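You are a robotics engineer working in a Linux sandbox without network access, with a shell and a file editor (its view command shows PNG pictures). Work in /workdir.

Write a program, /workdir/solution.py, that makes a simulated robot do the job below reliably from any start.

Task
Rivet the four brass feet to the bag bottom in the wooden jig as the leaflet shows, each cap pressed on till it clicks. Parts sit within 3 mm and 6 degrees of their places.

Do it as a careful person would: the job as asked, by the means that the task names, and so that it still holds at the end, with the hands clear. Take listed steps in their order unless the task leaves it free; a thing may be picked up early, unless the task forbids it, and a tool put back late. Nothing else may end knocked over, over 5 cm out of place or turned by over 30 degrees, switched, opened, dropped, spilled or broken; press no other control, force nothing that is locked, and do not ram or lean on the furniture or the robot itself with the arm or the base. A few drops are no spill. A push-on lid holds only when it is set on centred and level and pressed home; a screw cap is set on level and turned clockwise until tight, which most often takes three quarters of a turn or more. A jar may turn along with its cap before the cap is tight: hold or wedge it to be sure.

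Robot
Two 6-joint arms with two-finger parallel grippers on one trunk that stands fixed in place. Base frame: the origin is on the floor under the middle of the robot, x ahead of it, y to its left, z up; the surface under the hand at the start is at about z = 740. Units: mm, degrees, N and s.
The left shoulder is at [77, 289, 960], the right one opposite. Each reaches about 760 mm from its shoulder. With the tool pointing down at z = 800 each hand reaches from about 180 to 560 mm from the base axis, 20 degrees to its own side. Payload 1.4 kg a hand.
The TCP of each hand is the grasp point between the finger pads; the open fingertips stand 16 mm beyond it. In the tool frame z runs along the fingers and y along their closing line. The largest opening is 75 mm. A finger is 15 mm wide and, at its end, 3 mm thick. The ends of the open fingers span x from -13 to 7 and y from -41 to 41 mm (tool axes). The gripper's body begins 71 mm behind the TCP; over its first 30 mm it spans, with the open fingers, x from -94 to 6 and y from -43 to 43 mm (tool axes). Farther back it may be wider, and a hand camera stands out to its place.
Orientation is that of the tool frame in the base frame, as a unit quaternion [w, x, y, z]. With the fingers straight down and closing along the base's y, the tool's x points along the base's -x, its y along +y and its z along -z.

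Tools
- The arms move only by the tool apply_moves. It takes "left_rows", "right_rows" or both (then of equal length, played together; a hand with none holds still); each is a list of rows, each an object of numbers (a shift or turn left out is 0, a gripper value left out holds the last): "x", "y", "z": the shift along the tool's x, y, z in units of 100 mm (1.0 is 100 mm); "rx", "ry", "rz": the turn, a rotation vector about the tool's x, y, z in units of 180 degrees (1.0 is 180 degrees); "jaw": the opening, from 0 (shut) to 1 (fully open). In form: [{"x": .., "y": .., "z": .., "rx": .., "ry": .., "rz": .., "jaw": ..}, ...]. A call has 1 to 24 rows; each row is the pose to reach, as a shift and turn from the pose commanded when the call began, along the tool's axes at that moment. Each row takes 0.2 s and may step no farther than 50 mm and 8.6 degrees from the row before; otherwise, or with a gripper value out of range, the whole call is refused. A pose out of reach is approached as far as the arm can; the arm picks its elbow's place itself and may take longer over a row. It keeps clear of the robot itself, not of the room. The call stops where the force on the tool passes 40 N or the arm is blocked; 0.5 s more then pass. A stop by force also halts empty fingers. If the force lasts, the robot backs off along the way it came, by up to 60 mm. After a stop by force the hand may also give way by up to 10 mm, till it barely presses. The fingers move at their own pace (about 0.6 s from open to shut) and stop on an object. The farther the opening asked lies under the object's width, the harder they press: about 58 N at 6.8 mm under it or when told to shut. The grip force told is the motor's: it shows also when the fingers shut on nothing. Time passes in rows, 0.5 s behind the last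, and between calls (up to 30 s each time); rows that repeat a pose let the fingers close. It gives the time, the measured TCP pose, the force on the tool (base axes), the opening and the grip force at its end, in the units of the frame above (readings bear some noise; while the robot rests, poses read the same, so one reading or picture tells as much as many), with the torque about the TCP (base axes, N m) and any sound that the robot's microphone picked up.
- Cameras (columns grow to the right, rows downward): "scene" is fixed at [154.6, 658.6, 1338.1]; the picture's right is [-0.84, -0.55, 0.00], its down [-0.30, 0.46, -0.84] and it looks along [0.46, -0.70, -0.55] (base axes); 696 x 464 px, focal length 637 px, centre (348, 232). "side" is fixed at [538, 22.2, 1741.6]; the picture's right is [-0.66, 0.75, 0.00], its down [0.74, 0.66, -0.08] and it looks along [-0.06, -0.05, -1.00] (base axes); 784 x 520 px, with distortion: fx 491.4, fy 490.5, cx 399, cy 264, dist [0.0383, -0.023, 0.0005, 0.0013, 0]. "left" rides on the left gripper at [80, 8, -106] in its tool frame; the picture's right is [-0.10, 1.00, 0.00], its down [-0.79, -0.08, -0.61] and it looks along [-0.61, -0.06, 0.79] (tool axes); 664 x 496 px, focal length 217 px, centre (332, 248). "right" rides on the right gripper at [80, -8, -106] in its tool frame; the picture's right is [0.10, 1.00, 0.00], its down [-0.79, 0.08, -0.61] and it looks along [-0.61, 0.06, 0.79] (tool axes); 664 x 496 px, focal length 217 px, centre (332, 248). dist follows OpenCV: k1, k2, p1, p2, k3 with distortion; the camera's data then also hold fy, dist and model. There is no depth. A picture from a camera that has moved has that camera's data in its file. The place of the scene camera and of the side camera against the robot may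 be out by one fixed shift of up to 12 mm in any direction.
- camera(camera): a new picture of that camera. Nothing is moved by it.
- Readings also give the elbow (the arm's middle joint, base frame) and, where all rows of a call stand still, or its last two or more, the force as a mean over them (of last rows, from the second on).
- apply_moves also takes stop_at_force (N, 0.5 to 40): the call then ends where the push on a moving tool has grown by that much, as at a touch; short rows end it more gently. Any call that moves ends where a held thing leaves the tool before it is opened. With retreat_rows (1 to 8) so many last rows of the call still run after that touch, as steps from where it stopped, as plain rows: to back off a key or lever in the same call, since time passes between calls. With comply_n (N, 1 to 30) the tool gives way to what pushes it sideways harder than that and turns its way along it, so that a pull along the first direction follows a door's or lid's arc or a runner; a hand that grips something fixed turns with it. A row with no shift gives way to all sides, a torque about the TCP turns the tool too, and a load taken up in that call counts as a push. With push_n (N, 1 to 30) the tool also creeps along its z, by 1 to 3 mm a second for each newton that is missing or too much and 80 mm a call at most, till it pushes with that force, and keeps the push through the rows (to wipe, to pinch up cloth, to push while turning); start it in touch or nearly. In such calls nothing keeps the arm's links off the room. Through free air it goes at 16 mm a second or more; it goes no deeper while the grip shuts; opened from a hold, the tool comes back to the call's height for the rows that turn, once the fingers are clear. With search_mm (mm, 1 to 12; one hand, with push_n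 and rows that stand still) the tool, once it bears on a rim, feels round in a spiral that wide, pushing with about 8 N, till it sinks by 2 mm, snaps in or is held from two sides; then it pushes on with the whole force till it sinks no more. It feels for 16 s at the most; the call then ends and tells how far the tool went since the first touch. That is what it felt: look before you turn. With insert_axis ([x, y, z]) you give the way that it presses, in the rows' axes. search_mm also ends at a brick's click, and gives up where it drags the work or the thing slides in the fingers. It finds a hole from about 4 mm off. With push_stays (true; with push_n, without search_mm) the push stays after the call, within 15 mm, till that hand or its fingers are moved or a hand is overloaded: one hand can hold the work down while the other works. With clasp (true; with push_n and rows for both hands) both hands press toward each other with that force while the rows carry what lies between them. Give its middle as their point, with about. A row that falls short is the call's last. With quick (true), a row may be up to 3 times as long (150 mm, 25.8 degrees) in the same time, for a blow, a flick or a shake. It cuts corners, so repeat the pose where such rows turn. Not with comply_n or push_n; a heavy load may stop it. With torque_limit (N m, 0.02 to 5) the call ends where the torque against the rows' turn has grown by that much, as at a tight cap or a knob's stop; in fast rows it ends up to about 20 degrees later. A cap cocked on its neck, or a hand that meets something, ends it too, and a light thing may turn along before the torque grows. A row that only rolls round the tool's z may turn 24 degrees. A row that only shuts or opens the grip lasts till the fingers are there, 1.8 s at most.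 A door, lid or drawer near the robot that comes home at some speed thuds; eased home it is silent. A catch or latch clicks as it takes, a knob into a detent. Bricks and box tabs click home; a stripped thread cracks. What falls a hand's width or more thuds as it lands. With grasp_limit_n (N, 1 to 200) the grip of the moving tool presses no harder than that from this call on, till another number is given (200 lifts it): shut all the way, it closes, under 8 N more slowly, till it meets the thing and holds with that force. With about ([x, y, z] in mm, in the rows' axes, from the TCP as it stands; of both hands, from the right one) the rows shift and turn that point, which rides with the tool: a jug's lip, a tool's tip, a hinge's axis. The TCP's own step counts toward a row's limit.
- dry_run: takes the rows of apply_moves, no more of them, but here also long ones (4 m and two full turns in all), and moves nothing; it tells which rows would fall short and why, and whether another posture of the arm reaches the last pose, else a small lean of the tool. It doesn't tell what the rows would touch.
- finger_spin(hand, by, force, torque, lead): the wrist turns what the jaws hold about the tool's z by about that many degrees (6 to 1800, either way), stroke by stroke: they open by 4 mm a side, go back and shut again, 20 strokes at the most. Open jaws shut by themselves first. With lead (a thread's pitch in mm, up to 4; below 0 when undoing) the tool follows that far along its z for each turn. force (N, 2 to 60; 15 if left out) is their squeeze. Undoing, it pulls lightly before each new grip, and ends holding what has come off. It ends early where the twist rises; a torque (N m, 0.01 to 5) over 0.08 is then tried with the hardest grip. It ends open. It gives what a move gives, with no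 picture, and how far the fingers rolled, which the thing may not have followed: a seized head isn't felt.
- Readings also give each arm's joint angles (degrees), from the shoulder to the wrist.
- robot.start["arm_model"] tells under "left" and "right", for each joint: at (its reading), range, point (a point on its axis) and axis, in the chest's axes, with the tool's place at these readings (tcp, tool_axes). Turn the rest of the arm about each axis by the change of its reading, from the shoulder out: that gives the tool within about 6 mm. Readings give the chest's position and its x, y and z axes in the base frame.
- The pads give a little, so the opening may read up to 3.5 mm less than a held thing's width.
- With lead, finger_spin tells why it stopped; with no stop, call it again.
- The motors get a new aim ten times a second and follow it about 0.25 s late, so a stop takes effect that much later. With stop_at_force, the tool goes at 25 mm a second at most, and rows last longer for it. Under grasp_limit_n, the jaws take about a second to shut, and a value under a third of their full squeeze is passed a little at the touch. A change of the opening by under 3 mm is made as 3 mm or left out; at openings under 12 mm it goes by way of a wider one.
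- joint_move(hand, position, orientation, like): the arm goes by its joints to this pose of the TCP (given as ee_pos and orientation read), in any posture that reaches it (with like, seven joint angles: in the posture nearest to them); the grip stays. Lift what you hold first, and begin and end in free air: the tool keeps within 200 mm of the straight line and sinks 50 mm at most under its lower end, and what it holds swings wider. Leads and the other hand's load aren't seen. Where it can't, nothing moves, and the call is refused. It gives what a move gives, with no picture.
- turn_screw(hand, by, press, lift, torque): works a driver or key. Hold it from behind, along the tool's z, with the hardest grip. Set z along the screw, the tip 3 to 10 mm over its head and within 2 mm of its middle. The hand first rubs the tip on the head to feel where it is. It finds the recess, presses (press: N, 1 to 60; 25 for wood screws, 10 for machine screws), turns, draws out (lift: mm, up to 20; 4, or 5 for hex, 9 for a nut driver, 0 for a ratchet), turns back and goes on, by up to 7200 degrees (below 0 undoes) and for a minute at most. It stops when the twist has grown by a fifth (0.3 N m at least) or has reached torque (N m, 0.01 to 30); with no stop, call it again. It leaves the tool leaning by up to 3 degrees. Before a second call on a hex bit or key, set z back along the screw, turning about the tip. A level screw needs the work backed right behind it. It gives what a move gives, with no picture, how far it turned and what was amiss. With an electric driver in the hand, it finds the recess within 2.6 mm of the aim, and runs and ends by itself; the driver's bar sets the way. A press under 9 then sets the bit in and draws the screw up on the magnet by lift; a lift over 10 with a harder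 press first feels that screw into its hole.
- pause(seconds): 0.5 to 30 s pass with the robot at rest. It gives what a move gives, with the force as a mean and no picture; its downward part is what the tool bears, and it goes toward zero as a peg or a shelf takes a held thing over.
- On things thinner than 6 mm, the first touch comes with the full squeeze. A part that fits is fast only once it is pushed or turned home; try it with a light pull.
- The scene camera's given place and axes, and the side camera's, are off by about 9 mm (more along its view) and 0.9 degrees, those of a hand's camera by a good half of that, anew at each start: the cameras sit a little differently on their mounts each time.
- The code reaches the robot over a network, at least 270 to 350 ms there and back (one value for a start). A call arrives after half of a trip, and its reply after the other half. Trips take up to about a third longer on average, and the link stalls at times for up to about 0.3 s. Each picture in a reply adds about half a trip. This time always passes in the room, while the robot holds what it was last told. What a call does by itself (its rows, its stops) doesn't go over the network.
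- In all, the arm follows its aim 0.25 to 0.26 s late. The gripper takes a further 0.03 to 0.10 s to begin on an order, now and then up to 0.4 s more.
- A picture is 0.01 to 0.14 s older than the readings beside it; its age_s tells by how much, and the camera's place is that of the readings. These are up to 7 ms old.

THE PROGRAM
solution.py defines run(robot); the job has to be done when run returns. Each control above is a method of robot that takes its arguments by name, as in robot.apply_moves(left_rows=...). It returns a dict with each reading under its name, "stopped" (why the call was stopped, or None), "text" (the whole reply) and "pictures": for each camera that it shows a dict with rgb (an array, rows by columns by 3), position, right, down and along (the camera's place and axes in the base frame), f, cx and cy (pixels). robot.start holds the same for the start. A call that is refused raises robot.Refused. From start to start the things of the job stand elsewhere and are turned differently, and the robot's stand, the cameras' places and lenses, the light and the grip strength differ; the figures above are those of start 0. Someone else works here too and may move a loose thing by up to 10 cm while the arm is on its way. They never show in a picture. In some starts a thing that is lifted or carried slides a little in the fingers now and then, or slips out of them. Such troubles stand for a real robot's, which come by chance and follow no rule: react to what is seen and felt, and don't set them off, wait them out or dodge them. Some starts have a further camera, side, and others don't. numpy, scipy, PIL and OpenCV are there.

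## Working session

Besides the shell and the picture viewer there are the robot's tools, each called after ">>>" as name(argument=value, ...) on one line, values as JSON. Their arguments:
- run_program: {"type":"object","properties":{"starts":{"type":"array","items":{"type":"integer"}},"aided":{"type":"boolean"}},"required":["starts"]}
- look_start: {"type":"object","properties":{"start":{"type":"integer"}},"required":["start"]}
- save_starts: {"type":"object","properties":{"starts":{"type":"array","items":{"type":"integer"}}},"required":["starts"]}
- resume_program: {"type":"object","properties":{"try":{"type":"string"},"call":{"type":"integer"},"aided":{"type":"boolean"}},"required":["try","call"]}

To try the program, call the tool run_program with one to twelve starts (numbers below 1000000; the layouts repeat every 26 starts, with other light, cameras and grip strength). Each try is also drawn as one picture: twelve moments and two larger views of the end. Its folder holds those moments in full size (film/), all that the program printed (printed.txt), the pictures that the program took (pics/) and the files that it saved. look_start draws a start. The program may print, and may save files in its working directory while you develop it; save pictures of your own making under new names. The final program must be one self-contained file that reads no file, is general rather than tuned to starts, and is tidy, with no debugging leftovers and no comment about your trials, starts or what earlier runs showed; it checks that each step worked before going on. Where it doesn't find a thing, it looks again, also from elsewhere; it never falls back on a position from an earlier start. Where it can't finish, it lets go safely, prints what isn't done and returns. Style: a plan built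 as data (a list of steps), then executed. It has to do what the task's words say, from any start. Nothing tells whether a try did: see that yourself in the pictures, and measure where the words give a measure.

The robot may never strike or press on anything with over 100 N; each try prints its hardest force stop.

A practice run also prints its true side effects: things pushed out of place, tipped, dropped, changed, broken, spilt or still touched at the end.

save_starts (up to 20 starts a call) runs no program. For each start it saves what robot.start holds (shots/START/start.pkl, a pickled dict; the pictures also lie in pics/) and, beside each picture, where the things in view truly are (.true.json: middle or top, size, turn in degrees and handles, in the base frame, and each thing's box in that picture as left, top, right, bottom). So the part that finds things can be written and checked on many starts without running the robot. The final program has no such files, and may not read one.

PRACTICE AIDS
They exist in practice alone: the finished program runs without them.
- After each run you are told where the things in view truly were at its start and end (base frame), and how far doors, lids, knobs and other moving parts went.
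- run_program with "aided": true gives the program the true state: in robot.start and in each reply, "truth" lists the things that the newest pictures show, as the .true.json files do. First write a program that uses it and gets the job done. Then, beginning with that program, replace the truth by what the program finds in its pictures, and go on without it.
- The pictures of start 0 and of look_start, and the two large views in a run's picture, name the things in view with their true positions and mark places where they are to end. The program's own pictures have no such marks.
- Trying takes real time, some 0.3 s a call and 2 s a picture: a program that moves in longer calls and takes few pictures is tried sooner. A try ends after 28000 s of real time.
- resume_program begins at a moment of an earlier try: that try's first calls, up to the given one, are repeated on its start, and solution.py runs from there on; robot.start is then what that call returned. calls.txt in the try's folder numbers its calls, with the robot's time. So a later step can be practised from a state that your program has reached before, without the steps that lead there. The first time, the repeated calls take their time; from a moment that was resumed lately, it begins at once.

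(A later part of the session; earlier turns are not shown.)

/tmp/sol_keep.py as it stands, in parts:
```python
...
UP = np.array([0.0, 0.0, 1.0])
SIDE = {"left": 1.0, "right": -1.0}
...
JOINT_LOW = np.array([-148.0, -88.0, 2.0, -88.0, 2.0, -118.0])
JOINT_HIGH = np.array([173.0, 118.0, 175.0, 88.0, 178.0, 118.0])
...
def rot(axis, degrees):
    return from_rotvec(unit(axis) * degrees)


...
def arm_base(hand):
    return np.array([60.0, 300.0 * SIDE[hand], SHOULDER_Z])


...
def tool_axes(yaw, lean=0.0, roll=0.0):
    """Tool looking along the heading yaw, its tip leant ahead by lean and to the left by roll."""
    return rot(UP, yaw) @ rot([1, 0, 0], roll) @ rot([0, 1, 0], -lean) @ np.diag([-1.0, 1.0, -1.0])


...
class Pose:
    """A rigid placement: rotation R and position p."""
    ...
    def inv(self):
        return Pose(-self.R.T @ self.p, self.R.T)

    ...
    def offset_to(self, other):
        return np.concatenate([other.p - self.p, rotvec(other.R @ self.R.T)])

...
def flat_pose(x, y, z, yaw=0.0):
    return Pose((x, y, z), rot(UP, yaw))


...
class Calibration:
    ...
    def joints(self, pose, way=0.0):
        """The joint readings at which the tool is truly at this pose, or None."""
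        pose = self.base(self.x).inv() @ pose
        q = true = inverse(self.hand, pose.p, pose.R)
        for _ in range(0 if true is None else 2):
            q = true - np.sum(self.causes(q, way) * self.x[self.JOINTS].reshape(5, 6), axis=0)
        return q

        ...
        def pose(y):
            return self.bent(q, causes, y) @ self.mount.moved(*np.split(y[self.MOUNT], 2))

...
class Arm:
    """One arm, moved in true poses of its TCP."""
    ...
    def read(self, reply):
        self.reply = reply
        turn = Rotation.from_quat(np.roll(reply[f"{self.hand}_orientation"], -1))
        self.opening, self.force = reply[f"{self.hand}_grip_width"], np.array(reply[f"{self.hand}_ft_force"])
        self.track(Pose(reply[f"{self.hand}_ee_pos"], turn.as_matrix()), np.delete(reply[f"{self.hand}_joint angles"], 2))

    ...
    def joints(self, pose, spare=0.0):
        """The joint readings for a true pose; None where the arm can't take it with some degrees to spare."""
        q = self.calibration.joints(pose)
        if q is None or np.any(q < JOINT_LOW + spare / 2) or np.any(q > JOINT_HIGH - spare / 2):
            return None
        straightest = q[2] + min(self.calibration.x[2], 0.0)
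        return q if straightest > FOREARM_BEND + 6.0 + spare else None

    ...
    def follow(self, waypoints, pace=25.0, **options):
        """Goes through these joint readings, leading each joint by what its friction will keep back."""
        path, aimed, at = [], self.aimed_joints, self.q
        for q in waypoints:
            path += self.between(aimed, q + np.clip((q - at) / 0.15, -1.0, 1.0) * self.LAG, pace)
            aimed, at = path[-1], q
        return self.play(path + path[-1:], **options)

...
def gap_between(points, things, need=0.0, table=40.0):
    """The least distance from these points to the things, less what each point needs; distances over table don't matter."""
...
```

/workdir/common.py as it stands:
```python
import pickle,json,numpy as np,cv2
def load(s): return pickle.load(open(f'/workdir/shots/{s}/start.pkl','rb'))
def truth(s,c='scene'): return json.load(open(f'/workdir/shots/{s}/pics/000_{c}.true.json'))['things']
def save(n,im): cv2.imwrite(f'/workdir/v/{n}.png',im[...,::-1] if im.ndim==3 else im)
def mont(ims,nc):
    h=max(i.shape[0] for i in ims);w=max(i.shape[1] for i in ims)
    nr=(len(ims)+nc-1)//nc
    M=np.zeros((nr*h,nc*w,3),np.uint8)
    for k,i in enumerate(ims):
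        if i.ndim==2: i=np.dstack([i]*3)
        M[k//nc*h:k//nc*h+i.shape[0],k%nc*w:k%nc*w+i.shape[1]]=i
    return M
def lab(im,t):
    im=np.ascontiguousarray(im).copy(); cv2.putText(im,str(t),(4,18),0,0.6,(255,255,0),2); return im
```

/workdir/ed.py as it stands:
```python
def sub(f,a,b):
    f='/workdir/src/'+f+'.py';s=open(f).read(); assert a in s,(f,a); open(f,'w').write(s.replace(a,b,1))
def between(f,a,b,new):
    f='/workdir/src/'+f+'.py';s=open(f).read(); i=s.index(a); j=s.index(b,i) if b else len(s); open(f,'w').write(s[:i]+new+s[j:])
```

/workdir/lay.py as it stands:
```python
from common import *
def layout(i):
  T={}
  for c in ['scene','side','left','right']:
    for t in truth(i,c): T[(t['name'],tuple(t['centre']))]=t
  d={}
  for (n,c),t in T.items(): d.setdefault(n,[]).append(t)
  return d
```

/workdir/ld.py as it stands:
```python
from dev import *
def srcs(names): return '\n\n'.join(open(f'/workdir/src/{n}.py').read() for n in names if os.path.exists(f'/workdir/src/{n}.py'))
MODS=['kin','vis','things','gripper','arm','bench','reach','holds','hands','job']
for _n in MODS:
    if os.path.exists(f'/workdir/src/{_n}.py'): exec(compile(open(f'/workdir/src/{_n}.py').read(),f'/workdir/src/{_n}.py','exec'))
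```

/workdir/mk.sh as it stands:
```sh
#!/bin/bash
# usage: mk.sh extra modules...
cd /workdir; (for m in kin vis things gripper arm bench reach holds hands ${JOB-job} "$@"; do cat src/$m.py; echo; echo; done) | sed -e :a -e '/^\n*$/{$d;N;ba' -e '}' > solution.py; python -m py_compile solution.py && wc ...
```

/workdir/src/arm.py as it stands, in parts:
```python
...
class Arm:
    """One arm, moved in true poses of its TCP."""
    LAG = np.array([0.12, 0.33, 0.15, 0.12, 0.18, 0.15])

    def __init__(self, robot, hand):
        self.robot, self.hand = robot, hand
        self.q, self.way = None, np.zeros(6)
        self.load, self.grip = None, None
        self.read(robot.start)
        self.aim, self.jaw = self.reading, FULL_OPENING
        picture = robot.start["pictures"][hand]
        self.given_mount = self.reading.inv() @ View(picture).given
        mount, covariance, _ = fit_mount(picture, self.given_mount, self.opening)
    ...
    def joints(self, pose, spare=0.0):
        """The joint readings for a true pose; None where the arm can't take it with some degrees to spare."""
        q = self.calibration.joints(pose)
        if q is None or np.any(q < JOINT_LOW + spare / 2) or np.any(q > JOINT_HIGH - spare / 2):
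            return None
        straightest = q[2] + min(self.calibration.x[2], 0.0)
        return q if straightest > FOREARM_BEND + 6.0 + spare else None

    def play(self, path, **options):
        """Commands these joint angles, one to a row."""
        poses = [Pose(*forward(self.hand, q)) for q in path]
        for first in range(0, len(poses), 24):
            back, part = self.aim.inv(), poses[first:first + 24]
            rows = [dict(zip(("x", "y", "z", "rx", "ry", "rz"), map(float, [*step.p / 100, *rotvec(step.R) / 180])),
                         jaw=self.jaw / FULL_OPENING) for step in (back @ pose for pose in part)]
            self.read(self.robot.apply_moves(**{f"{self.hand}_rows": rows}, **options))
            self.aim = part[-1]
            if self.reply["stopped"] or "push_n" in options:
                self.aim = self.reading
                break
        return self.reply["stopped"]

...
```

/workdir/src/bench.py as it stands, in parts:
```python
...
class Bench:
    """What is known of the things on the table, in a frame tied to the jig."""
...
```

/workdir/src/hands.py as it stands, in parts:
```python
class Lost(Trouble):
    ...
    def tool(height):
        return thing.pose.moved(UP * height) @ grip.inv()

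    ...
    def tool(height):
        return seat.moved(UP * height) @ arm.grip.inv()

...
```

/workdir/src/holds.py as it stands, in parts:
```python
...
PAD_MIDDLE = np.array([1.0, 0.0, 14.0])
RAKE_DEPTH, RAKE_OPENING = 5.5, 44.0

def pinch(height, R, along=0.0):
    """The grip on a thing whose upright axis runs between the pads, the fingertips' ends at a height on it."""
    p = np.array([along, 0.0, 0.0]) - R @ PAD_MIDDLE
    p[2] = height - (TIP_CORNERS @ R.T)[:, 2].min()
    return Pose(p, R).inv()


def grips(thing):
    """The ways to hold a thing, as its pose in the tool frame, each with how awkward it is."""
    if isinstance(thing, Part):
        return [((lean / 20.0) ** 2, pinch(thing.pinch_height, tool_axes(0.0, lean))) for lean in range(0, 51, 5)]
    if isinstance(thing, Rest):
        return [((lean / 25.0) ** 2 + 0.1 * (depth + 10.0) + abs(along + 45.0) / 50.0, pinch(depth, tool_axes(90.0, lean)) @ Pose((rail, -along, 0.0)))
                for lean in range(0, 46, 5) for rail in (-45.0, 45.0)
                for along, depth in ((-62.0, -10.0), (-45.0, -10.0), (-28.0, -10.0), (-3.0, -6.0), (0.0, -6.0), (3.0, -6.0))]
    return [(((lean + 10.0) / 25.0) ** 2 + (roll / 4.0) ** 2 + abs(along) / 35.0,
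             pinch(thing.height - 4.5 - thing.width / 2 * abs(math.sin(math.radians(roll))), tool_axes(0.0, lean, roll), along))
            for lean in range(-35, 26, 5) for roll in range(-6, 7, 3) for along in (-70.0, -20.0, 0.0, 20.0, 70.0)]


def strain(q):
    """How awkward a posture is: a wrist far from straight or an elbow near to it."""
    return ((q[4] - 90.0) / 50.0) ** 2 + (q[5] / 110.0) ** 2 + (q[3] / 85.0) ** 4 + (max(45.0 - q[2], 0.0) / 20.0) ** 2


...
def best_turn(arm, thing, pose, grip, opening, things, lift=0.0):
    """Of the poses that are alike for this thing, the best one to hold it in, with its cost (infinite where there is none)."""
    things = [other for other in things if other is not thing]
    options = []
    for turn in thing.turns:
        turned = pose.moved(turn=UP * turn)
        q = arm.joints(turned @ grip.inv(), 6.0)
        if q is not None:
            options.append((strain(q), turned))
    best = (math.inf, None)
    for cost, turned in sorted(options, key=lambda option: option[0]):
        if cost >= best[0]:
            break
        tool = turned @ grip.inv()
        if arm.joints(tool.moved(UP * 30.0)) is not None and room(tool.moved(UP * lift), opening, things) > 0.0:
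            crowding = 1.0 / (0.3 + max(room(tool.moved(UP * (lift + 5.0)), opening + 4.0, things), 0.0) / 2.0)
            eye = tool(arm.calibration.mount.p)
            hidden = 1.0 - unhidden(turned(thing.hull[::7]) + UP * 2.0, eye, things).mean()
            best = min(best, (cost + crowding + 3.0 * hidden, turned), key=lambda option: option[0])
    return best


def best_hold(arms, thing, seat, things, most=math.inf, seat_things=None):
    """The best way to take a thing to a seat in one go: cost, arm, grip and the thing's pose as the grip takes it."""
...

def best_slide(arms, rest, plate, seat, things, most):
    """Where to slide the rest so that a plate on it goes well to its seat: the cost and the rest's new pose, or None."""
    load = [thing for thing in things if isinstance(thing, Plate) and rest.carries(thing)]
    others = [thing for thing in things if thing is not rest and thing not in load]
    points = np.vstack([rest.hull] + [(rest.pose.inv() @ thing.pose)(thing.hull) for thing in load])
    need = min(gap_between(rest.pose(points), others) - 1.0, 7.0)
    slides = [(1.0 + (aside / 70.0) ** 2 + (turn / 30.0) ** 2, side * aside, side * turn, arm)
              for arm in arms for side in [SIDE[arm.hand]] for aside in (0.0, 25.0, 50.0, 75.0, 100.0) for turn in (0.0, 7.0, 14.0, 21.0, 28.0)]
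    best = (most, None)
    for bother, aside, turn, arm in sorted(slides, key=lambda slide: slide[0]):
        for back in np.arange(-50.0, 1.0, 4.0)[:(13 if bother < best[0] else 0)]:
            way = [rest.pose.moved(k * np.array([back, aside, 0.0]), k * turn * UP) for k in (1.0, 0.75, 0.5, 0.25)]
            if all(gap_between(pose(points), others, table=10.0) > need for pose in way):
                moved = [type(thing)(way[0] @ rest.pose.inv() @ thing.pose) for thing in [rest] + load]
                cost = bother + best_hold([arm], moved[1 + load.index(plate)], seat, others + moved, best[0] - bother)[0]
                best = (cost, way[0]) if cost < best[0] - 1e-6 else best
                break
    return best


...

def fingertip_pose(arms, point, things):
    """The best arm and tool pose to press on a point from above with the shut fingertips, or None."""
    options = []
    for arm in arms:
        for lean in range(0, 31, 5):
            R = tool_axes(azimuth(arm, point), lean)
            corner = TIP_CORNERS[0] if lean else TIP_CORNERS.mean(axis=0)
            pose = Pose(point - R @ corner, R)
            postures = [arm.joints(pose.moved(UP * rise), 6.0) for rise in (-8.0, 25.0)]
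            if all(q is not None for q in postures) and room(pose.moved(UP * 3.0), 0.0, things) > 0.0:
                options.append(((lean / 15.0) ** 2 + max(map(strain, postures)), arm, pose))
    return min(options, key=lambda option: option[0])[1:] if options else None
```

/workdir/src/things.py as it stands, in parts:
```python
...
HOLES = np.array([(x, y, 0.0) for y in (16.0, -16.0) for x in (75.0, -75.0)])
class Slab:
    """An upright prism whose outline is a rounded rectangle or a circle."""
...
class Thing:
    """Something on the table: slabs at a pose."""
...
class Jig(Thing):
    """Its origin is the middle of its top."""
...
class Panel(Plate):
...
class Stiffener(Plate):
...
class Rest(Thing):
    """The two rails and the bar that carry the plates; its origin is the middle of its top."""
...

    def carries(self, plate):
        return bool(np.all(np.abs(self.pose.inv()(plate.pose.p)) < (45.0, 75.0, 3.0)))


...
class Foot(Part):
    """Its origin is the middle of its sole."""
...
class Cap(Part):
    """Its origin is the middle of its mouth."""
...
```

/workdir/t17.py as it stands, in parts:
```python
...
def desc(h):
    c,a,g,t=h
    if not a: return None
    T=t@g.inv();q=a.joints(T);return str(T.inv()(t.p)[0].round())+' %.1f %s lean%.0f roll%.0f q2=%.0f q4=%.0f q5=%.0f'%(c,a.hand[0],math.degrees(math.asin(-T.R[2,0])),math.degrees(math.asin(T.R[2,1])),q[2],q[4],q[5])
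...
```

>>> run_program(starts=[14,12], aided=true)

```text
start 14: the program ran to its end; ended at 129 s after 88 calls; force stops 0; side effects: none; picture: runs/016_start14/film.png
truly, at the start (base frame, mm): red bottom panel middle [618.0, -2.0, 755.0], turned -93.0 degrees; bottom stiffener middle [705.0, -7.0, 756.0], turned -93.0 degrees; brass bag foot middle [422.0, 46.0, 754.0], turned 69.0 degrees; brass bag foot middle [338.0, 19.0, 754.0], turned 164.0 degrees; brass bag foot middle [434.0, -9.0, 754.0], turned 118.0 degrees; brass bag foot middle [394.0, 170.0, 754.0], turned 134.0 degrees; rivet cap middle [556.0, -155.0, 746.0], turned -70.0 degrees; rivet cap middle [742.0, -208.0, 746.0], turned -155.0 degrees; rivet cap middle [527.0, -211.0, 746.0], turned 168.0 degrees; rivet cap middle [422.0, -319.0, 746.0], turned -33.0 degrees; cord lock spring middle [510.0, 393.0, 755.0], turned -90.0 degrees; black cord lock plunger middle [510.0, 337.0, 763.0], turned -90.0 degrees; cord lock spring middle [570.0, 393.0, 755.0], turned -90.0 degrees; teal cord lock plunger middle [570.0, 337.0, 763.0], turned -90.0 degrees; spring block middle [570.0, 365.0, 746.0], turned -90.0 degrees; cord lock spring middle [630.0, 393.0, 755.0], turned -90.0 degrees
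truly, at the end (base frame, mm): red bottom panel middle [618.0, -2.0, 755.0], turned -93.0 degrees; bottom stiffener middle [705.0, -7.0, 756.0], turned -93.0 degrees; brass bag foot middle [422.0, 46.0, 754.0], turned 69.0 degrees; brass bag foot middle [338.0, 19.0, 754.0], turned 164.0 degrees; brass bag foot middle [434.0, -9.0, 754.0], turned 118.0 degrees; brass bag foot middle [394.0, 170.0, 754.0], turned 134.0 degrees; rivet cap middle [556.0, -155.0, 746.0], turned -70.0 degrees; rivet cap middle [742.0, -208.0, 746.0], turned -155.0 degrees; rivet cap middle [527.0, -211.0, 746.0], turned 168.0 degrees; rivet cap middle [422.0, -319.0, 746.0], turned -33.0 degrees; cord lock spring middle [510.0, 393.0, 755.0], turned -90.0 degrees; black cord lock plunger middle [510.0, 337.0, 763.0], turned -90.0 degrees; cord lock spring middle [570.0, 393.0, 755.0], turned -90.0 degrees; teal cord lock plunger middle [570.0, 337.0, 763.0], turned -90.0 degrees; spring block middle [570.0, 365.0, 746.0], turned -90.0 degrees; cord lock spring middle [630.0, 393.0, 755.0], turned -90.0 degrees
l 44 [45.5 45.5 45.5 45.5 45.5 45.5] z917 dz 0.3
l 38 [39.7 39.7 40.1 40.1 40.  40. ] z918 dz 0.0
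l 34 [35.  35.5 35.5 35.5 35.5 35.5] z919 dz 0.2
l 31 [32.2 32.  32.  32.  32.  32. ] z918 dz 0.1
l 28 [29.4 29.2 29.2 29.2 29.2 29.2] z918 dz 0.1
l 25 [25.3 25.2 25.2 25.  24.9 24.9] z919 dz 0.2
l 22 [23.6 23.5 23.5 23.5 23.5 23.5] z919 dz 0.1
r 44 [43.6 43.9 43.9 43.9 43.8 43.8] z915 dz 0.2
r 38 [38.9 38.9 38.9 38.9 38.7 38.7] z917 dz 0.1
r 34 [35.1 35.1 35.  34.9 35.1 34.9] z915 dz 0.8
r 31 [33.2 33.2 33.1 33.  33.  32.6] z918 dz 1.7
r 28 [29.8 29.4 29.6 29.6 29.4 29.4] z917 dz 0.7
r 25 [26.7 26.4 26.3 27.  26.9 27.2] z917 dz 0.5
r 22 [26.7 26.7 26.7 26.7 26.8 26.9] z907 dz 0.3

start 12: the program ran to its end; ended at 126 s after 88 calls; force stops 0; side effects: none; picture: runs/016_start12/film.png
truly, at the start (base frame, mm): red bottom panel middle [606.0, -120.0, 755.0], turned -96.0 degrees; bottom stiffener middle [692.0, -128.0, 756.0], turned -96.0 degrees; brass bag foot middle [575.0, -273.0, 754.0], turned 49.0 degrees; brass bag foot middle [579.0, 176.0, 754.0], turned -79.0 degrees; brass bag foot middle [689.0, 74.0, 754.0], turned -19.0 degrees; brass bag foot middle [432.0, 15.0, 754.0], turned 29.0 degrees; rivet cap middle [399.0, -101.0, 746.0], turned -18.0 degrees; rivet cap middle [421.0, -394.0, 746.0], turned 86.0 degrees; rivet cap middle [401.0, -171.0, 746.0], turned 73.0 degrees; rivet cap middle [351.0, -332.0, 746.0], turned 91.0 degrees; cord lock spring middle [510.0, 293.0, 755.0], turned -90.0 degrees; black cord lock plunger middle [510.0, 237.0, 763.0], turned -90.0 degrees; cord lock spring middle [570.0, 293.0, 755.0], turned -90.0 degrees; spring block middle [570.0, 265.0, 746.0], turned -90.0 degrees; teal cord lock plunger middle [570.0, 237.0, 763.0], turned -90.0 degrees; cord lock spring middle [630.0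, 293.0, 755.0], turned -90.0 degrees
truly, at the end (base frame, mm): red bottom panel middle [606.0, -120.0, 755.0], turned -96.0 degrees; bottom stiffener middle [692.0, -128.0, 756.0], turned -96.0 degrees; brass bag foot middle [575.0, -273.0, 754.0], turned 49.0 degrees; brass bag foot middle [579.0, 176.0, 754.0], turned -79.0 degrees; brass bag foot middle [689.0, 74.0, 754.0], turned -19.0 degrees; brass bag foot middle [432.0, 15.0, 754.0], turned 29.0 degrees; rivet cap middle [399.0, -101.0, 746.0], turned -18.0 degrees; rivet cap middle [421.0, -394.0, 746.0], turned 86.0 degrees; rivet cap middle [401.0, -171.0, 746.0], turned 73.0 degrees; rivet cap middle [351.0, -332.0, 746.0], turned 91.0 degrees; cord lock spring middle [510.0, 293.0, 755.0], turned -90.0 degrees; black cord lock plunger middle [510.0, 237.0, 763.0], turned -90.0 degrees; cord lock spring middle [570.0, 293.0, 755.0], turned -90.0 degrees; spring block middle [570.0, 265.0, 746.0], turned -90.0 degrees; teal cord lock plunger middle [570.0, 237.0, 763.0], turned -90.0 degrees; barrel block middle [570.0, 655.0, 746.0], turned -90.0 degrees
l 44 [44.4 44.3 44.3 44.3 44.3 44.2] z916 dz 0.2
l 38 [40.4 40.3 40.3 40.3 40.3 40.3] z919 dz 0.1
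l 34 [37.  37.  36.9 36.9 36.9 36.9] z918 dz 0.1
l 31 [33.7 33.6 33.6 33.6 33.5 33.5] z920 dz 0.2
l 28 [31.  31.8 31.6 31.5 31.4 30.9] z917 dz 0.7
l 25 [28.9 28.9 28.7 28.6 28.4 28.4] z919 dz 0.3
l 22 [27.6 27.6 27.4 27.3 27.3 27. ] z919 dz 0.4
r 44 [44.6 44.6 44.6 44.6 44.5 44.5] z916 dz 0.2
r 38 [38.9 38.9 38.8 38.8 38.8 38.8] z918 dz 0.0
r 34 [35.1 35.2 35.3 35.4 35.4 35.4] z917 dz 0.5
r 31 [32.7 32.6 32.6 32.6 32.6 32.6] z920 dz 0.0
r 28 [28.3 28.1 28.1 28.1 28.1 28.1] z919 dz 0.0
r 25 [26.7 26.4 26.1 25.9 26.8 26.6] z916 dz 1.1
r 22 [22.3 22.9 22.9 22.8 22.8 22.8] z918 dz 0.6
```

```bash
cd /workdir; cat > src/probe4.py <<'EOF'
def run(robot):
    np.set_printoptions(precision=1, suppress=True, linewidth=200)
    for hand in SIDE:
        arm = Arm(robot, hand)
        arm.follow([np.array([-5., 30, 80, 60, 90, 0])], 30.)
        for q2 in (46, 40, 35, 30, 25):
          for mode in ('flat', 'down'):
            q = np.array([-5., 80 - q2 / 2, q2, 80 - q2 / 2, 90, 0])
            arm.follow([q + ((0, -22, 40, -18, 0, 0) if mode == 'flat' else (0, -14, 0, 12, 0, 0))], 30.)
            arm.follow([q], 30.)
            out = [arm.q[2]]; z = [arm.reading.p[2]]
            for k in range(3):
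                arm.read(robot.pause(seconds=0.5)); out.append(arm.q[2]); z.append(arm.reading.p[2])
            print(hand[0], q2, mode, np.array(out), 'z%.0f dz %.1f' % (z[0], np.ptp(z)))
        arm.follow([np.array([-25., 20, 90, 60, 90, 0])], 30.)
EOF
JOB= ./mk.sh probe4
```

```text
1390 solution.py
```

>>> run_program(starts=[14,12], aided=true)

```text
start 14: the program ran to its end; ended at 191 s after 104 calls; force stops 0; side effects: none; picture: runs/017_start14/film.png
truly, at the start (base frame, mm): red bottom panel middle [618.0, -2.0, 755.0], turned -93.0 degrees; bottom stiffener middle [705.0, -7.0, 756.0], turned -93.0 degrees; brass bag foot middle [422.0, 46.0, 754.0], turned 69.0 degrees; brass bag foot middle [338.0, 19.0, 754.0], turned 164.0 degrees; brass bag foot middle [434.0, -9.0, 754.0], turned 118.0 degrees; brass bag foot middle [394.0, 170.0, 754.0], turned 134.0 degrees; rivet cap middle [556.0, -155.0, 746.0], turned -70.0 degrees; rivet cap middle [742.0, -208.0, 746.0], turned -155.0 degrees; rivet cap middle [527.0, -211.0, 746.0], turned 168.0 degrees; rivet cap middle [422.0, -319.0, 746.0], turned -33.0 degrees; cord lock spring middle [510.0, 393.0, 755.0], turned -90.0 degrees; black cord lock plunger middle [510.0, 337.0, 763.0], turned -90.0 degrees; cord lock spring middle [570.0, 393.0, 755.0], turned -90.0 degrees; teal cord lock plunger middle [570.0, 337.0, 763.0], turned -90.0 degrees; spring block middle [570.0, 365.0, 746.0], turned -90.0 degrees; cord lock spring middle [630.0, 393.0, 755.0], turned -90.0 degrees
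truly, at the end (base frame, mm): red bottom panel middle [618.0, -2.0, 755.0], turned -93.0 degrees; bottom stiffener middle [705.0, -7.0, 756.0], turned -93.0 degrees; brass bag foot middle [422.0, 46.0, 754.0], turned 69.0 degrees; brass bag foot middle [338.0, 19.0, 754.0], turned 164.0 degrees; brass bag foot middle [434.0, -9.0, 754.0], turned 118.0 degrees; brass bag foot middle [394.0, 170.0, 754.0], turned 134.0 degrees; rivet cap middle [556.0, -155.0, 746.0], turned -70.0 degrees; rivet cap middle [742.0, -208.0, 746.0], turned -155.0 degrees; rivet cap middle [527.0, -211.0, 746.0], turned 168.0 degrees; rivet cap middle [422.0, -319.0, 746.0], turned -33.0 degrees; cord lock spring middle [510.0, 393.0, 755.0], turned -90.0 degrees; black cord lock plunger middle [510.0, 337.0, 763.0], turned -90.0 degrees; cord lock spring middle [570.0, 393.0, 755.0], turned -90.0 degrees; teal cord lock plunger middle [570.0, 337.0, 763.0], turned -90.0 degrees; spring block middle [570.0, 365.0, 746.0], turned -90.0 degrees; cord lock spring middle [630.0, 393.0, 755.0], turned -90.0 degrees
l 46 flat [46.7 46.6 46.6 46.6] z866 dz 0.4
l 46 down [46.5 46.7 46.7 46.7] z869 dz 0.8
l 40 flat [41.1 40.9 40.9 40.5] z867 dz 0.6
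l 40 down [41.8 41.4 41.5 41.5] z867 dz 0.2
l 35 flat [35.7 35.8 35.8 35.8] z869 dz 0.1
l 35 down [39.1 38.9 38.9 38.8] z868 dz 0.1
l 30 flat [32.4 32.1 32.1 32.1] z868 dz 0.4
l 30 down [31.2 31.1 31.1 31.1] z868 dz 0.3
l 25 flat [29.1 29.8 29.8 29.8] z870 dz 0.0
l 25 down [28.1 27.9 28.  28. ] z871 dz 0.4
r 46 flat [45.9 45.8 45.8 45.8] z866 dz 0.1
r 46 down [45.4 45.4 45.4 45.4] z866 dz 0.0
r 40 flat [41.3 41.2 41.5 41.4] z864 dz 0.3
r 40 down [38.9 39.1 39.1 38.7] z866 dz 0.5
r 35 flat [35.7 35.3 35.7 35.7] z864 dz 1.7
r 35 down [35.1 35.4 35.4 35.4] z868 dz 0.5
r 30 flat [31.  32.  31.8 31.6] z869 dz 2.0
r 30 down [30.5 30.6 30.4 30.4] z868 dz 0.2
r 25 flat [28.7 28.4 28.2 28.2] z864 dz 3.1
r 25 down [29.8 29.9 29.9 29.3] z868 dz 0.2

start 12: the program ran to its end; ended at 187 s after 104 calls; force stops 0; side effects: none; picture: runs/017_start12/film.png
truly, at the start (base frame, mm): red bottom panel middle [606.0, -120.0, 755.0], turned -96.0 degrees; bottom stiffener middle [692.0, -128.0, 756.0], turned -96.0 degrees; brass bag foot middle [575.0, -273.0, 754.0], turned 49.0 degrees; brass bag foot middle [579.0, 176.0, 754.0], turned -79.0 degrees; brass bag foot middle [689.0, 74.0, 754.0], turned -19.0 degrees; brass bag foot middle [432.0, 15.0, 754.0], turned 29.0 degrees; rivet cap middle [399.0, -101.0, 746.0], turned -18.0 degrees; rivet cap middle [421.0, -394.0, 746.0], turned 86.0 degrees; rivet cap middle [401.0, -171.0, 746.0], turned 73.0 degrees; rivet cap middle [351.0, -332.0, 746.0], turned 91.0 degrees; cord lock spring middle [510.0, 293.0, 755.0], turned -90.0 degrees; black cord lock plunger middle [510.0, 237.0, 763.0], turned -90.0 degrees; cord lock spring middle [570.0, 293.0, 755.0], turned -90.0 degrees; spring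 block middle [570.0, 265.0, 746.0], turned -90.0 degrees; teal cord lock plunger middle [570.0, 237.0, 763.0], turned -90.0 degrees; cord lock spring middle [630.0, 293.0, 755.0], turned -90.0 degrees
truly, at the end (base frame, mm): red bottom panel middle [606.0, -120.0, 755.0], turned -96.0 degrees; bottom stiffener middle [692.0, -128.0, 756.0], turned -96.0 degrees; brass bag foot middle [575.0, -273.0, 754.0], turned 49.0 degrees; brass bag foot middle [579.0, 176.0, 754.0], turned -79.0 degrees; brass bag foot middle [689.0, 74.0, 754.0], turned -19.0 degrees; brass bag foot middle [432.0, 15.0, 754.0], turned 29.0 degrees; rivet cap middle [399.0, -101.0, 746.0], turned -18.0 degrees; rivet cap middle [421.0, -394.0, 746.0], turned 86.0 degrees; rivet cap middle [401.0, -171.0, 746.0], turned 73.0 degrees; rivet cap middle [351.0, -332.0, 746.0], turned 91.0 degrees; cord lock spring middle [510.0, 293.0, 755.0], turned -90.0 degrees; black cord lock plunger middle [510.0, 237.0, 763.0], turned -90.0 degrees; cord lock spring middle [570.0, 293.0, 755.0], turned -90.0 degrees; spring block middle [570.0, 265.0, 746.0], turned -90.0 degrees; teal cord lock plunger middle [570.0, 237.0, 763.0], turned -90.0 degrees; barrel block middle [570.0, 655.0, 746.0], turned -90.0 degrees
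l 46 flat [45.3 45.3 45.3 45.2] z867 dz 0.1
l 46 down [45.4 45.4 45.5 45.5] z865 dz 0.2
l 40 flat [40.3 40.3 40.3 40.3] z867 dz 0.1
l 40 down [40.5 40.3 40.3 40.3] z868 dz 0.3
l 35 flat [36.6 35.9 36.3 36.1] z865 dz 1.0
l 35 down [36.1 36.2 36.2 36.2] z869 dz 0.1
l 30 flat [31.6 29.9 29.9 29.9] z861 dz 5.6
l 30 down [29.8 30.4 30.4 29.8] z868 dz 4.0
l 25 flat [27.3 27.6 27.4 27.4] z870 dz 2.4
l 25 down [25.7 26.4 26.4 26.2] z875 dz 1.1
r 46 flat [45.9 45.8 45.8 45.8] z866 dz 0.0
r 46 down [45.6 46.  46.  45.6] z868 dz 0.8
r 40 flat [40.7 40.6 40.6 40.6] z867 dz 0.4
r 40 down [39.9 39.9 39.9 39.9] z868 dz 0.0
r 35 flat [37.5 37.2 37.2 37.2] z868 dz 0.5
r 35 down [35.9 35.6 35.6 35.6] z867 dz 1.0
r 30 flat [32.3 32.1 32.  31.9] z866 dz 0.3
r 30 down [29.  29.  28.8 29.5] z866 dz 0.3
r 25 flat [29.1 27.9 27.9 28.5] z865 dz 2.9
r 25 down [26.8 26.5 26.5 26.4] z862 dz 0.6
```

```bash
cd /workdir; cat > e4.py <<'EOF'
from ed import *
between('arm','        if q is None or np.any(q < JOINT_LOW','    def play','''        if q is None or np.any(q < JOINT_LOW + spare / 2) or np.any(q > JOINT_HIGH - spare / 2):
            return None
        return q if q[2] > self.STEADY_ELBOW + spare else None

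''')
sub('arm','''    LAG = np.array([0.12, 0.33, 0.15, 0.12, 0.18, 0.15])
''','''    LAG = np.array([0.12, 0.33, 0.15, 0.12, 0.18, 0.15])
    STEADY_ELBOW = 34.0
''')
sub('arm','''    """One arm, moved in true poses of its TCP."""''','''    """One arm, moved in true poses of its TCP.  Its elbow is kept well bent, as a straight one swings."""''')
between('holds','def best_slide','def fingertip_pose(','''def slides(rest, things):
    """Ways to slide the rest aside and nearer, clear of all else: each a length and a list of poses."""
    load = [thing for thing in things if rest.carries(thing)]
    others = [thing for thing in things if thing is not rest and thing not in load]
    points = np.vstack([rest.hull] + [(rest.pose.inv() @ thing.pose)(thing.hull) for thing in load])[::2]
    need = min(gap_between(rest.pose(points), others) - 1.0, 8.0)

    def march(pose, shift, turn, most):
        poses = [pose]
        while len(poses) <= most and gap_between(poses[-1].moved(shift, turn)(points), others, table=10.0) > need:
            poses.append(poses[-1].moved(shift, turn))
        return poses

    nearer, ways = np.array([-5.0, 0.0, 0.0]), []
    for start in march(rest.pose, nearer, None, 8)[::-3]:
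        for side in (1.0, -1.0):
            for aside in march(start, (0.0, 5.0 * side, 0.0), None, 56)[::4]:
                for turned in march(aside, np.zeros(3), 4.0 * side * UP, 4)[::2]:
                    way = [rest.pose, start, aside, turned]
                    ways += [way + [end] for end in march(turned, nearer, None, 24)[::-4]]
    return sorted(((sum(np.linalg.norm(a.offset_to(b) * (1, 1, 1, 1, 1, 2)) for a, b in zip(way, way[1:])), way[1:]) for way in ways),
                  key=lambda option: option[0])


def best_slide(arms, rest, plate, seat, things, most):
    """The way to slide the rest after which a plate on it goes best to its seat, or None."""
    riders = [rest] + [thing for thing in things if rest.carries(thing)]
    others = [thing for thing in things if thing not in riders]
    best = (most, None)
    for length, way in slides(rest, things):
        bother = 0.5 + length / 120.0
        moved = [type(thing)(way[-1] @ rest.pose.inv() @ thing.pose) for thing in riders]
        new = moved[riders.index(plate)]
        near = [arm for arm in arms if np.linalg.norm((new.pose.p - arm_base(arm.hand))[:2]) < PLATE_REACH]
        cost = bother + best_hold(near, new, seat, others + moved, best[0] - bother)[0]
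        if cost < best[0] - 0.2:
            best = (cost, way)
    return best[1]


''')
sub('holds','RAKE_DEPTH, RAKE_OPENING = 5.5, 44.0','PLATE_REACH = 610.0')
sub('holds','for lean in range(-35, 26, 5) for roll in range(-6, 7, 3) for along in (-70.0, -20.0, 0.0, 20.0, 70.0)]','for lean in range(-25, 26, 5) for roll in (-3, 0, 3) for along in (-25.0, 0.0, 25.0)]')
sub('holds','(max(45.0 - q[2], 0.0) / 20.0) ** 2','(max(55.0 - q[2], 0.0) / 15.0) ** 2')
sub('holds','arm.joints(tool.moved(UP * 30.0)) is not None and room','arm.joints(tool.moved(UP * (30.0 + thing.height))) is not None and room')
sub('things','''    def carries(self, plate):
        return bool(np.all(np.abs(self.pose.inv()(plate.pose.p)) < (45.0, 75.0, 3.0)))''','''    def carries(self, thing):
        return isinstance(thing, Plate) and bool(np.all(np.abs(self.pose.inv()(thing.pose.p)) < (45.0, 75.0, 3.0)))''')
EOF
python e4.py; cat > t32.py <<'EOF'
from t17 import *
import sys
def mk2(st):
    d=layout(st);b=Bench()
    bl=[x for x in d['spring block']][0]['centre'];jx,jy=bl[0]-59,bl[1]-385
    b.jig=Jig(flat_pose(jx,jy,756,-90))
    P=lambda t,z:flat_pose(*t['centre'][:2],z,t['yaw'])
    b.panel=Panel(P(d['red bottom panel'][0],754));b.stiffener=Stiffener(P(d['bottom stiffener'][0],754));b.rest=Rest(b.panel.pose@Pose((0,45,0)))
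    b.feet=[Foot(P(t,740)) for t in d['brass bag foot']];b.caps=[Cap(P(t,740)) for t in d['rivet cap']]
    far=b.stiffener.pose(b.stiffener.hull)[:,0].max()
    L=lambda x,y:Thing(Pose((x,y,743),rot([0,1,0],25)),(Slab(40,380,1,0,300,x=20),))
    b.leaflets=[L(far+15,jy),L(jx+208,jy+470)]
    b.blocks=[Thing(flat_pose(bl[0],bl[1],740),(Slab(184,128,4,0,13),Slab(138,82,4,0,42)))]
    return b
if __name__=='__main__':
 for st in map(int,sys.argv[1:]):
    b=mk2(st);print(st,'jig',b.jig.pose.p[:2].round(),'rest',b.rest.pose.p[:2].round(),round(b.rest.pose.yaw),len(b.feet),len(b.caps))
    for p,hole in zip(b.feet,HOLES): p.pose=b.jig.pose@Pose(hole+UP*p.seat_height)
    home=b.rest.pose
    for kind in (b.panel,b.stiffener):
        t0=time.time()
        seat=b.jig.pose@Pose(UP*kind.seat_height);h=best_hold(arms,kind,seat,b.things)
        if h[0]>4.5:
            way=best_slide(arms,b.rest,kind,seat,b.things,min(h[0],12))
            if way:
                riders=[t for t in b.things if b.rest.carries(t)]
                rh=best_hold(arms,b.rest,way[-1],b.things,seat_things=[t for t in b.things if t not in riders])
                s='slide %s hold %s'%(home.offset_to(way[-1])[[0,1,5]].round(),desc(rh))
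                for t in riders: t.pose=way[-1]@b.rest.pose.inv()@t.pose
                b.rest.pose=way[-1]
                print('  ',kind.name[:3],s,'->',desc(best_hold(arms,kind,seat,b.things)),round(time.time()-t0))
            else: print('  ',kind.name[:3],'NO SLIDE',desc(h),round(time.time()-t0))
        kind.pose=seat
EOF
export OMP_NUM_THREADS=1; (timeout 560 python t32.py $(seq 0 12) > /tmp/a.txt 2>&1 &  timeout 560 python t32.py $(seq 13 25) > /tmp/b.txt 2>&1; wait); cat /tmp/a.txt /tmp/b.txt
```

```text
Traceback (most recent call last):
  File "/workdir/t32.py", line 17, in <module>
    b=mk2(st);print(st,'jig',b.jig.pose.p[:2].round(),'rest',b.rest.pose.p[:2].round(),round(b.rest.pose.yaw),len(b.feet),len(b.caps))
  File "/workdir/t32.py", line 5, in mk2
    bl=[x for x in d['spring block']][0]['centre'];jx,jy=bl[0]-59,bl[1]-385
                   ~^^^^^^^^^^^^^^^^
KeyError: 'spring block'
13 jig [461. -70.] rest [ 598. -134.] -92 4 4
   sti slide [-85. 240.   0.] hold -43.0 2.6 r lean20 roll0 q2=74 q4=96 q5=16 -> 2.0 4.0 l lean20 roll3 q2=53 q4=72 q5=-71 24
14 jig [511. -20.] rest [663.  -4.] -93 4 4
   red slide [ -15. -140.   -8.] hold -2.0 8.1 r lean45 roll0 q2=47 q4=111 q5=22 -> -0.0 3.6 r lean-25 roll0 q2=47 q4=66 q5=108 11
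   sti NO SLIDE None 0
15 jig [461.  80.] rest [623.  77.] -93 4 4
   sti slide [-105.  180.    0.] hold -43.0 1.9 l lean20 roll0 q2=52 q4=95 q5=15 -> 1.0 2.0 l lean-5 roll0 q2=53 q4=85 q5=85 62
16 jig [461. -20.] rest [619. -30.] -87 4 4
   red slide [-25.   0.   0.] hold 0.0 6.2 r lean35 roll0 q2=55 q4=102 q5=18 -> -0.0 3.5 r lean-25 roll0 q2=51 q4=66 q5=105 18
   sti NO SLIDE None 0
17 jig [ 511. -120.] rest [ 655. -120.] -90 4 4
   red slide [-10. -60. -16.] hold 0.0 6.2 r lean35 roll0 q2=54 q4=98 q5=12 -> 0.0 2.9 r lean-20 roll0 q2=53 q4=71 q5=111 9
   sti NO SLIDE None 1
18 jig [461. -20.] rest [605. -20.] -90 4 4
   sti slide [-95. 180.   0.] hold -42.0 2.6 l lean25 roll0 q2=48 q4=102 q5=28 -> 2.0 2.9 l lean15 roll0 q2=51 q4=76 q5=-74 34
19 jig [461. -20.] rest [600. -36.] -92 4 4
   sti slide [-85. 200.   0.] hold -58.0 2.7 l lean25 roll0 q2=55 q4=103 q5=28 -> 1.0 3.0 l lean10 roll3 q2=54 q4=81 q5=-75 19
20 jig [ 461. -120.] rest [ 602. -116.] -90 4 4
   sti slide [-65. 180.   8.] hold -43.0 2.2 r lean20 roll0 q2=70 q4=95 q5=15 -> -21.0 5.3 l lean25 roll3 q2=48 q4=69 q5=-61 13
21 jig [461. -70.] rest [605. -70.] -90 4 4
   sti slide [ -75. -180.    0.] hold -43.0 1.9 r lean20 roll0 q2=61 q4=97 q5=20 -> 1.0 2.3 r lean-5 roll0 q2=47 q4=85 q5=89 28
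22 jig [461. -20.] rest [606. -14.] -94 4 4
   sti slide [-90. 180.   0.] hold -42.0 2.4 l lean25 roll0 q2=50 q4=100 q5=23 -> 1.0 3.1 l lean10 roll3 q2=53 q4=81 q5=-77 23
23 jig [511. -20.] rest [651.  -7.] -91 4 4
   red slide [-10. -60.  -8.] hold -2.0 8.2 r lean40 roll0 q2=42 q4=107 q5=22 -> -0.0 4.4 r lean-25 roll0 q2=42 q4=67 q5=115 10
   sti slide [-120.  180.    8.] hold -53.0 4.1 l lean35 roll0 q2=49 q4=104 q5=20 -> 23.0 3.8 l lean-20 roll0 q2=60 q4=70 q5=97 3
24 jig [461. -20.] rest [605. -20.] -90 4 4
   sti slide [-95. 180.   0.] hold -42.0 2.6 l lean25 roll0 q2=48 q4=102 q5=28 -> 2.0 2.9 l lean15 roll0 q2=51 q4=76 q5=-74 31
25 jig [461.  30.] rest [592.  28.] -88 4 4
   sti slide [-15. 100.   8.] hold -43.0 2.1 l lean20 roll0 q2=58 q4=99 q5=27 -> -0.0 4.8 l lean-25 roll-3 q2=42 q4=67 q5=107 0
```

```bash
cd /workdir; cat > e5.py <<'EOF'
from ed import *
between('holds','    return [(((lean + 10.0)','def strain','''    end = thing.slabs[0].half[0] - 18.0
    return [(((lean + 10.0) / 25.0) ** 2 + (roll / 4.0) ** 2 + 2.5 * math.sqrt(abs(along) / 40.0),
             pinch(thing.height - 4.5 - thing.width / 2 * abs(math.sin(math.radians(roll))), tool_axes(0.0, lean, roll), along))
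            for lean in range(-35, 31, 5) for roll in range(-9, 10, 3) for along in (-end, -20.0, 0.0, 20.0, end)]


''')
between('holds','def best_slide','def fingertip_pose(','''def best_slide(arms, rest, plate, seat, things, most):
    """The way to slide the rest after which a plate on it goes best to a seat, or None."""
    riders = [rest] + [thing for thing in things if rest.carries(thing)]
    others = [thing for thing in things if thing not in riders]
    ends = (rest.pose.inv() @ plate.pose)([(-75.0, 0.0, 0.0), (75.0, 0.0, 0.0)])

    def promise(option):
        reach = min(np.linalg.norm((end - arm_base(arm.hand))[:2]) for arm in arms for end in option[1][-1](ends))
        return option[0] + (max(reach - 575.0, 0.0) / 12.0) ** 2

    best = (most, None)
    for bother, way in sorted(((1.5 + length / 50.0, way) for length, way in slides(rest, things)), key=promise)[:12]:
        moved = [type(thing)(way[-1] @ rest.pose.inv() @ thing.pose) for thing in riders]
        cost = bother + best_hold(arms, moved[riders.index(plate)], seat, others + moved, best[0] - bother)[0]
        if cost < best[0] - 0.2:
            best = (cost, way)
    return best[1]


''')
between('holds','    return sorted(((sum(np.linalg.norm(a.offset_to(b)','def best_slide','''    return [(sum(np.linalg.norm(a.offset_to(b) * (1, 1, 1, 1, 1, 2)) for a, b in zip(way, way[1:])), way[1:]) for way in ways]


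''')
sub('holds','PLATE_REACH = 610.0\n','')
sub('holds','None, 56)[::4]','None, 40)[::4]')
EOF
python e5.py; python - <<'EOF'
s=open('/workdir/t32.py').read()
s=s.replace("bl=[x for x in d['spring block']][0]['centre']","bl=d['spring block'][0]['centre'] if 'spring block' in d else SB[st]")
s=s.replace("def mk2","SB={0:(570,465),1:(520,465)}\ndef mk2")
i=s.index("    home=b.rest.pose")
s=s[:i]+'''    home=b.rest.pose
    for kind in (b.panel,b.stiffener):
        t0=time.time()
        seat=b.jig.pose@Pose(UP*kind.seat_height);h=best_hold(arms,kind,seat,b.things,4.5)
        if not h[1]:
            perch=b.jig.pose@Pose((9,0,23.65));h=best_hold(arms,kind,perch,b.things);s='relay '+str(desc(h))
            way=h[0]>8 and best_slide(arms,b.rest,kind,perch,b.things,min(h[0],25))
            if way:
                riders=[t for t in b.things if b.rest.carries(t)]
                rh=best_hold(arms,b.rest,way[-1],b.things,seat_things=[t for t in b.things if t not in riders])
                s+=' | slide %s hold %s'%(home.offset_to(way[-1])[[0,1,5]].round(),desc(rh)and desc(rh)[:26])
                for t in riders: t.pose=way[-1]@b.rest.pose.inv()@t.pose
                b.rest.pose=way[-1];s+=' -> '+str(desc(best_hold(arms,kind,perch,b.things)))
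            print('  ',kind.name[:3],s,round(time.time()-t0))
        kind.pose=seat
    for p in b.caps+[Foot(flat_pose(*t['centre'][:2],740)) for t in layout(st)['brass bag foot']]:
        h=best_hold(arms,p,None,b.things)
        if h[0]>4.5: print('   far',p.name,p.pose.p[:2],desc(h))
'''
open('/workdir/t32.py','w').write(s)
import sys; sys.path.insert(0,'/workdir')
from lay import *
print([i for i in range(26) if 'spring block' not in layout(i)], {k:v[0]['centre'] for k,v in layout(0).items() if 'lock' in k})
EOF
```

```text
[0, 9] {'black cord lock plunger': [510.0, 387.0, 763.0], 'teal cord lock plunger': [570.0, 387.0, 763.0], 'cord lock spring': [510.0, 443.0, 755.0]}
```

```bash
cd /workdir/src && wc -l *.py && cat mk.sh && cat kin.py vis.py
```

```text
  209 arm.py
  216 bench.py
   74 devlog.py
   81 gripper.py
  102 hands.py
  128 holds.py
  136 job.py
   87 kin.py
   34 probe1.py
   31 probe2.py
   12 probe3.py
   15 probe4.py
   80 reach.py
  225 things.py
  227 vis.py
 1657 totalcat: mk.sh: No such file or directory
```

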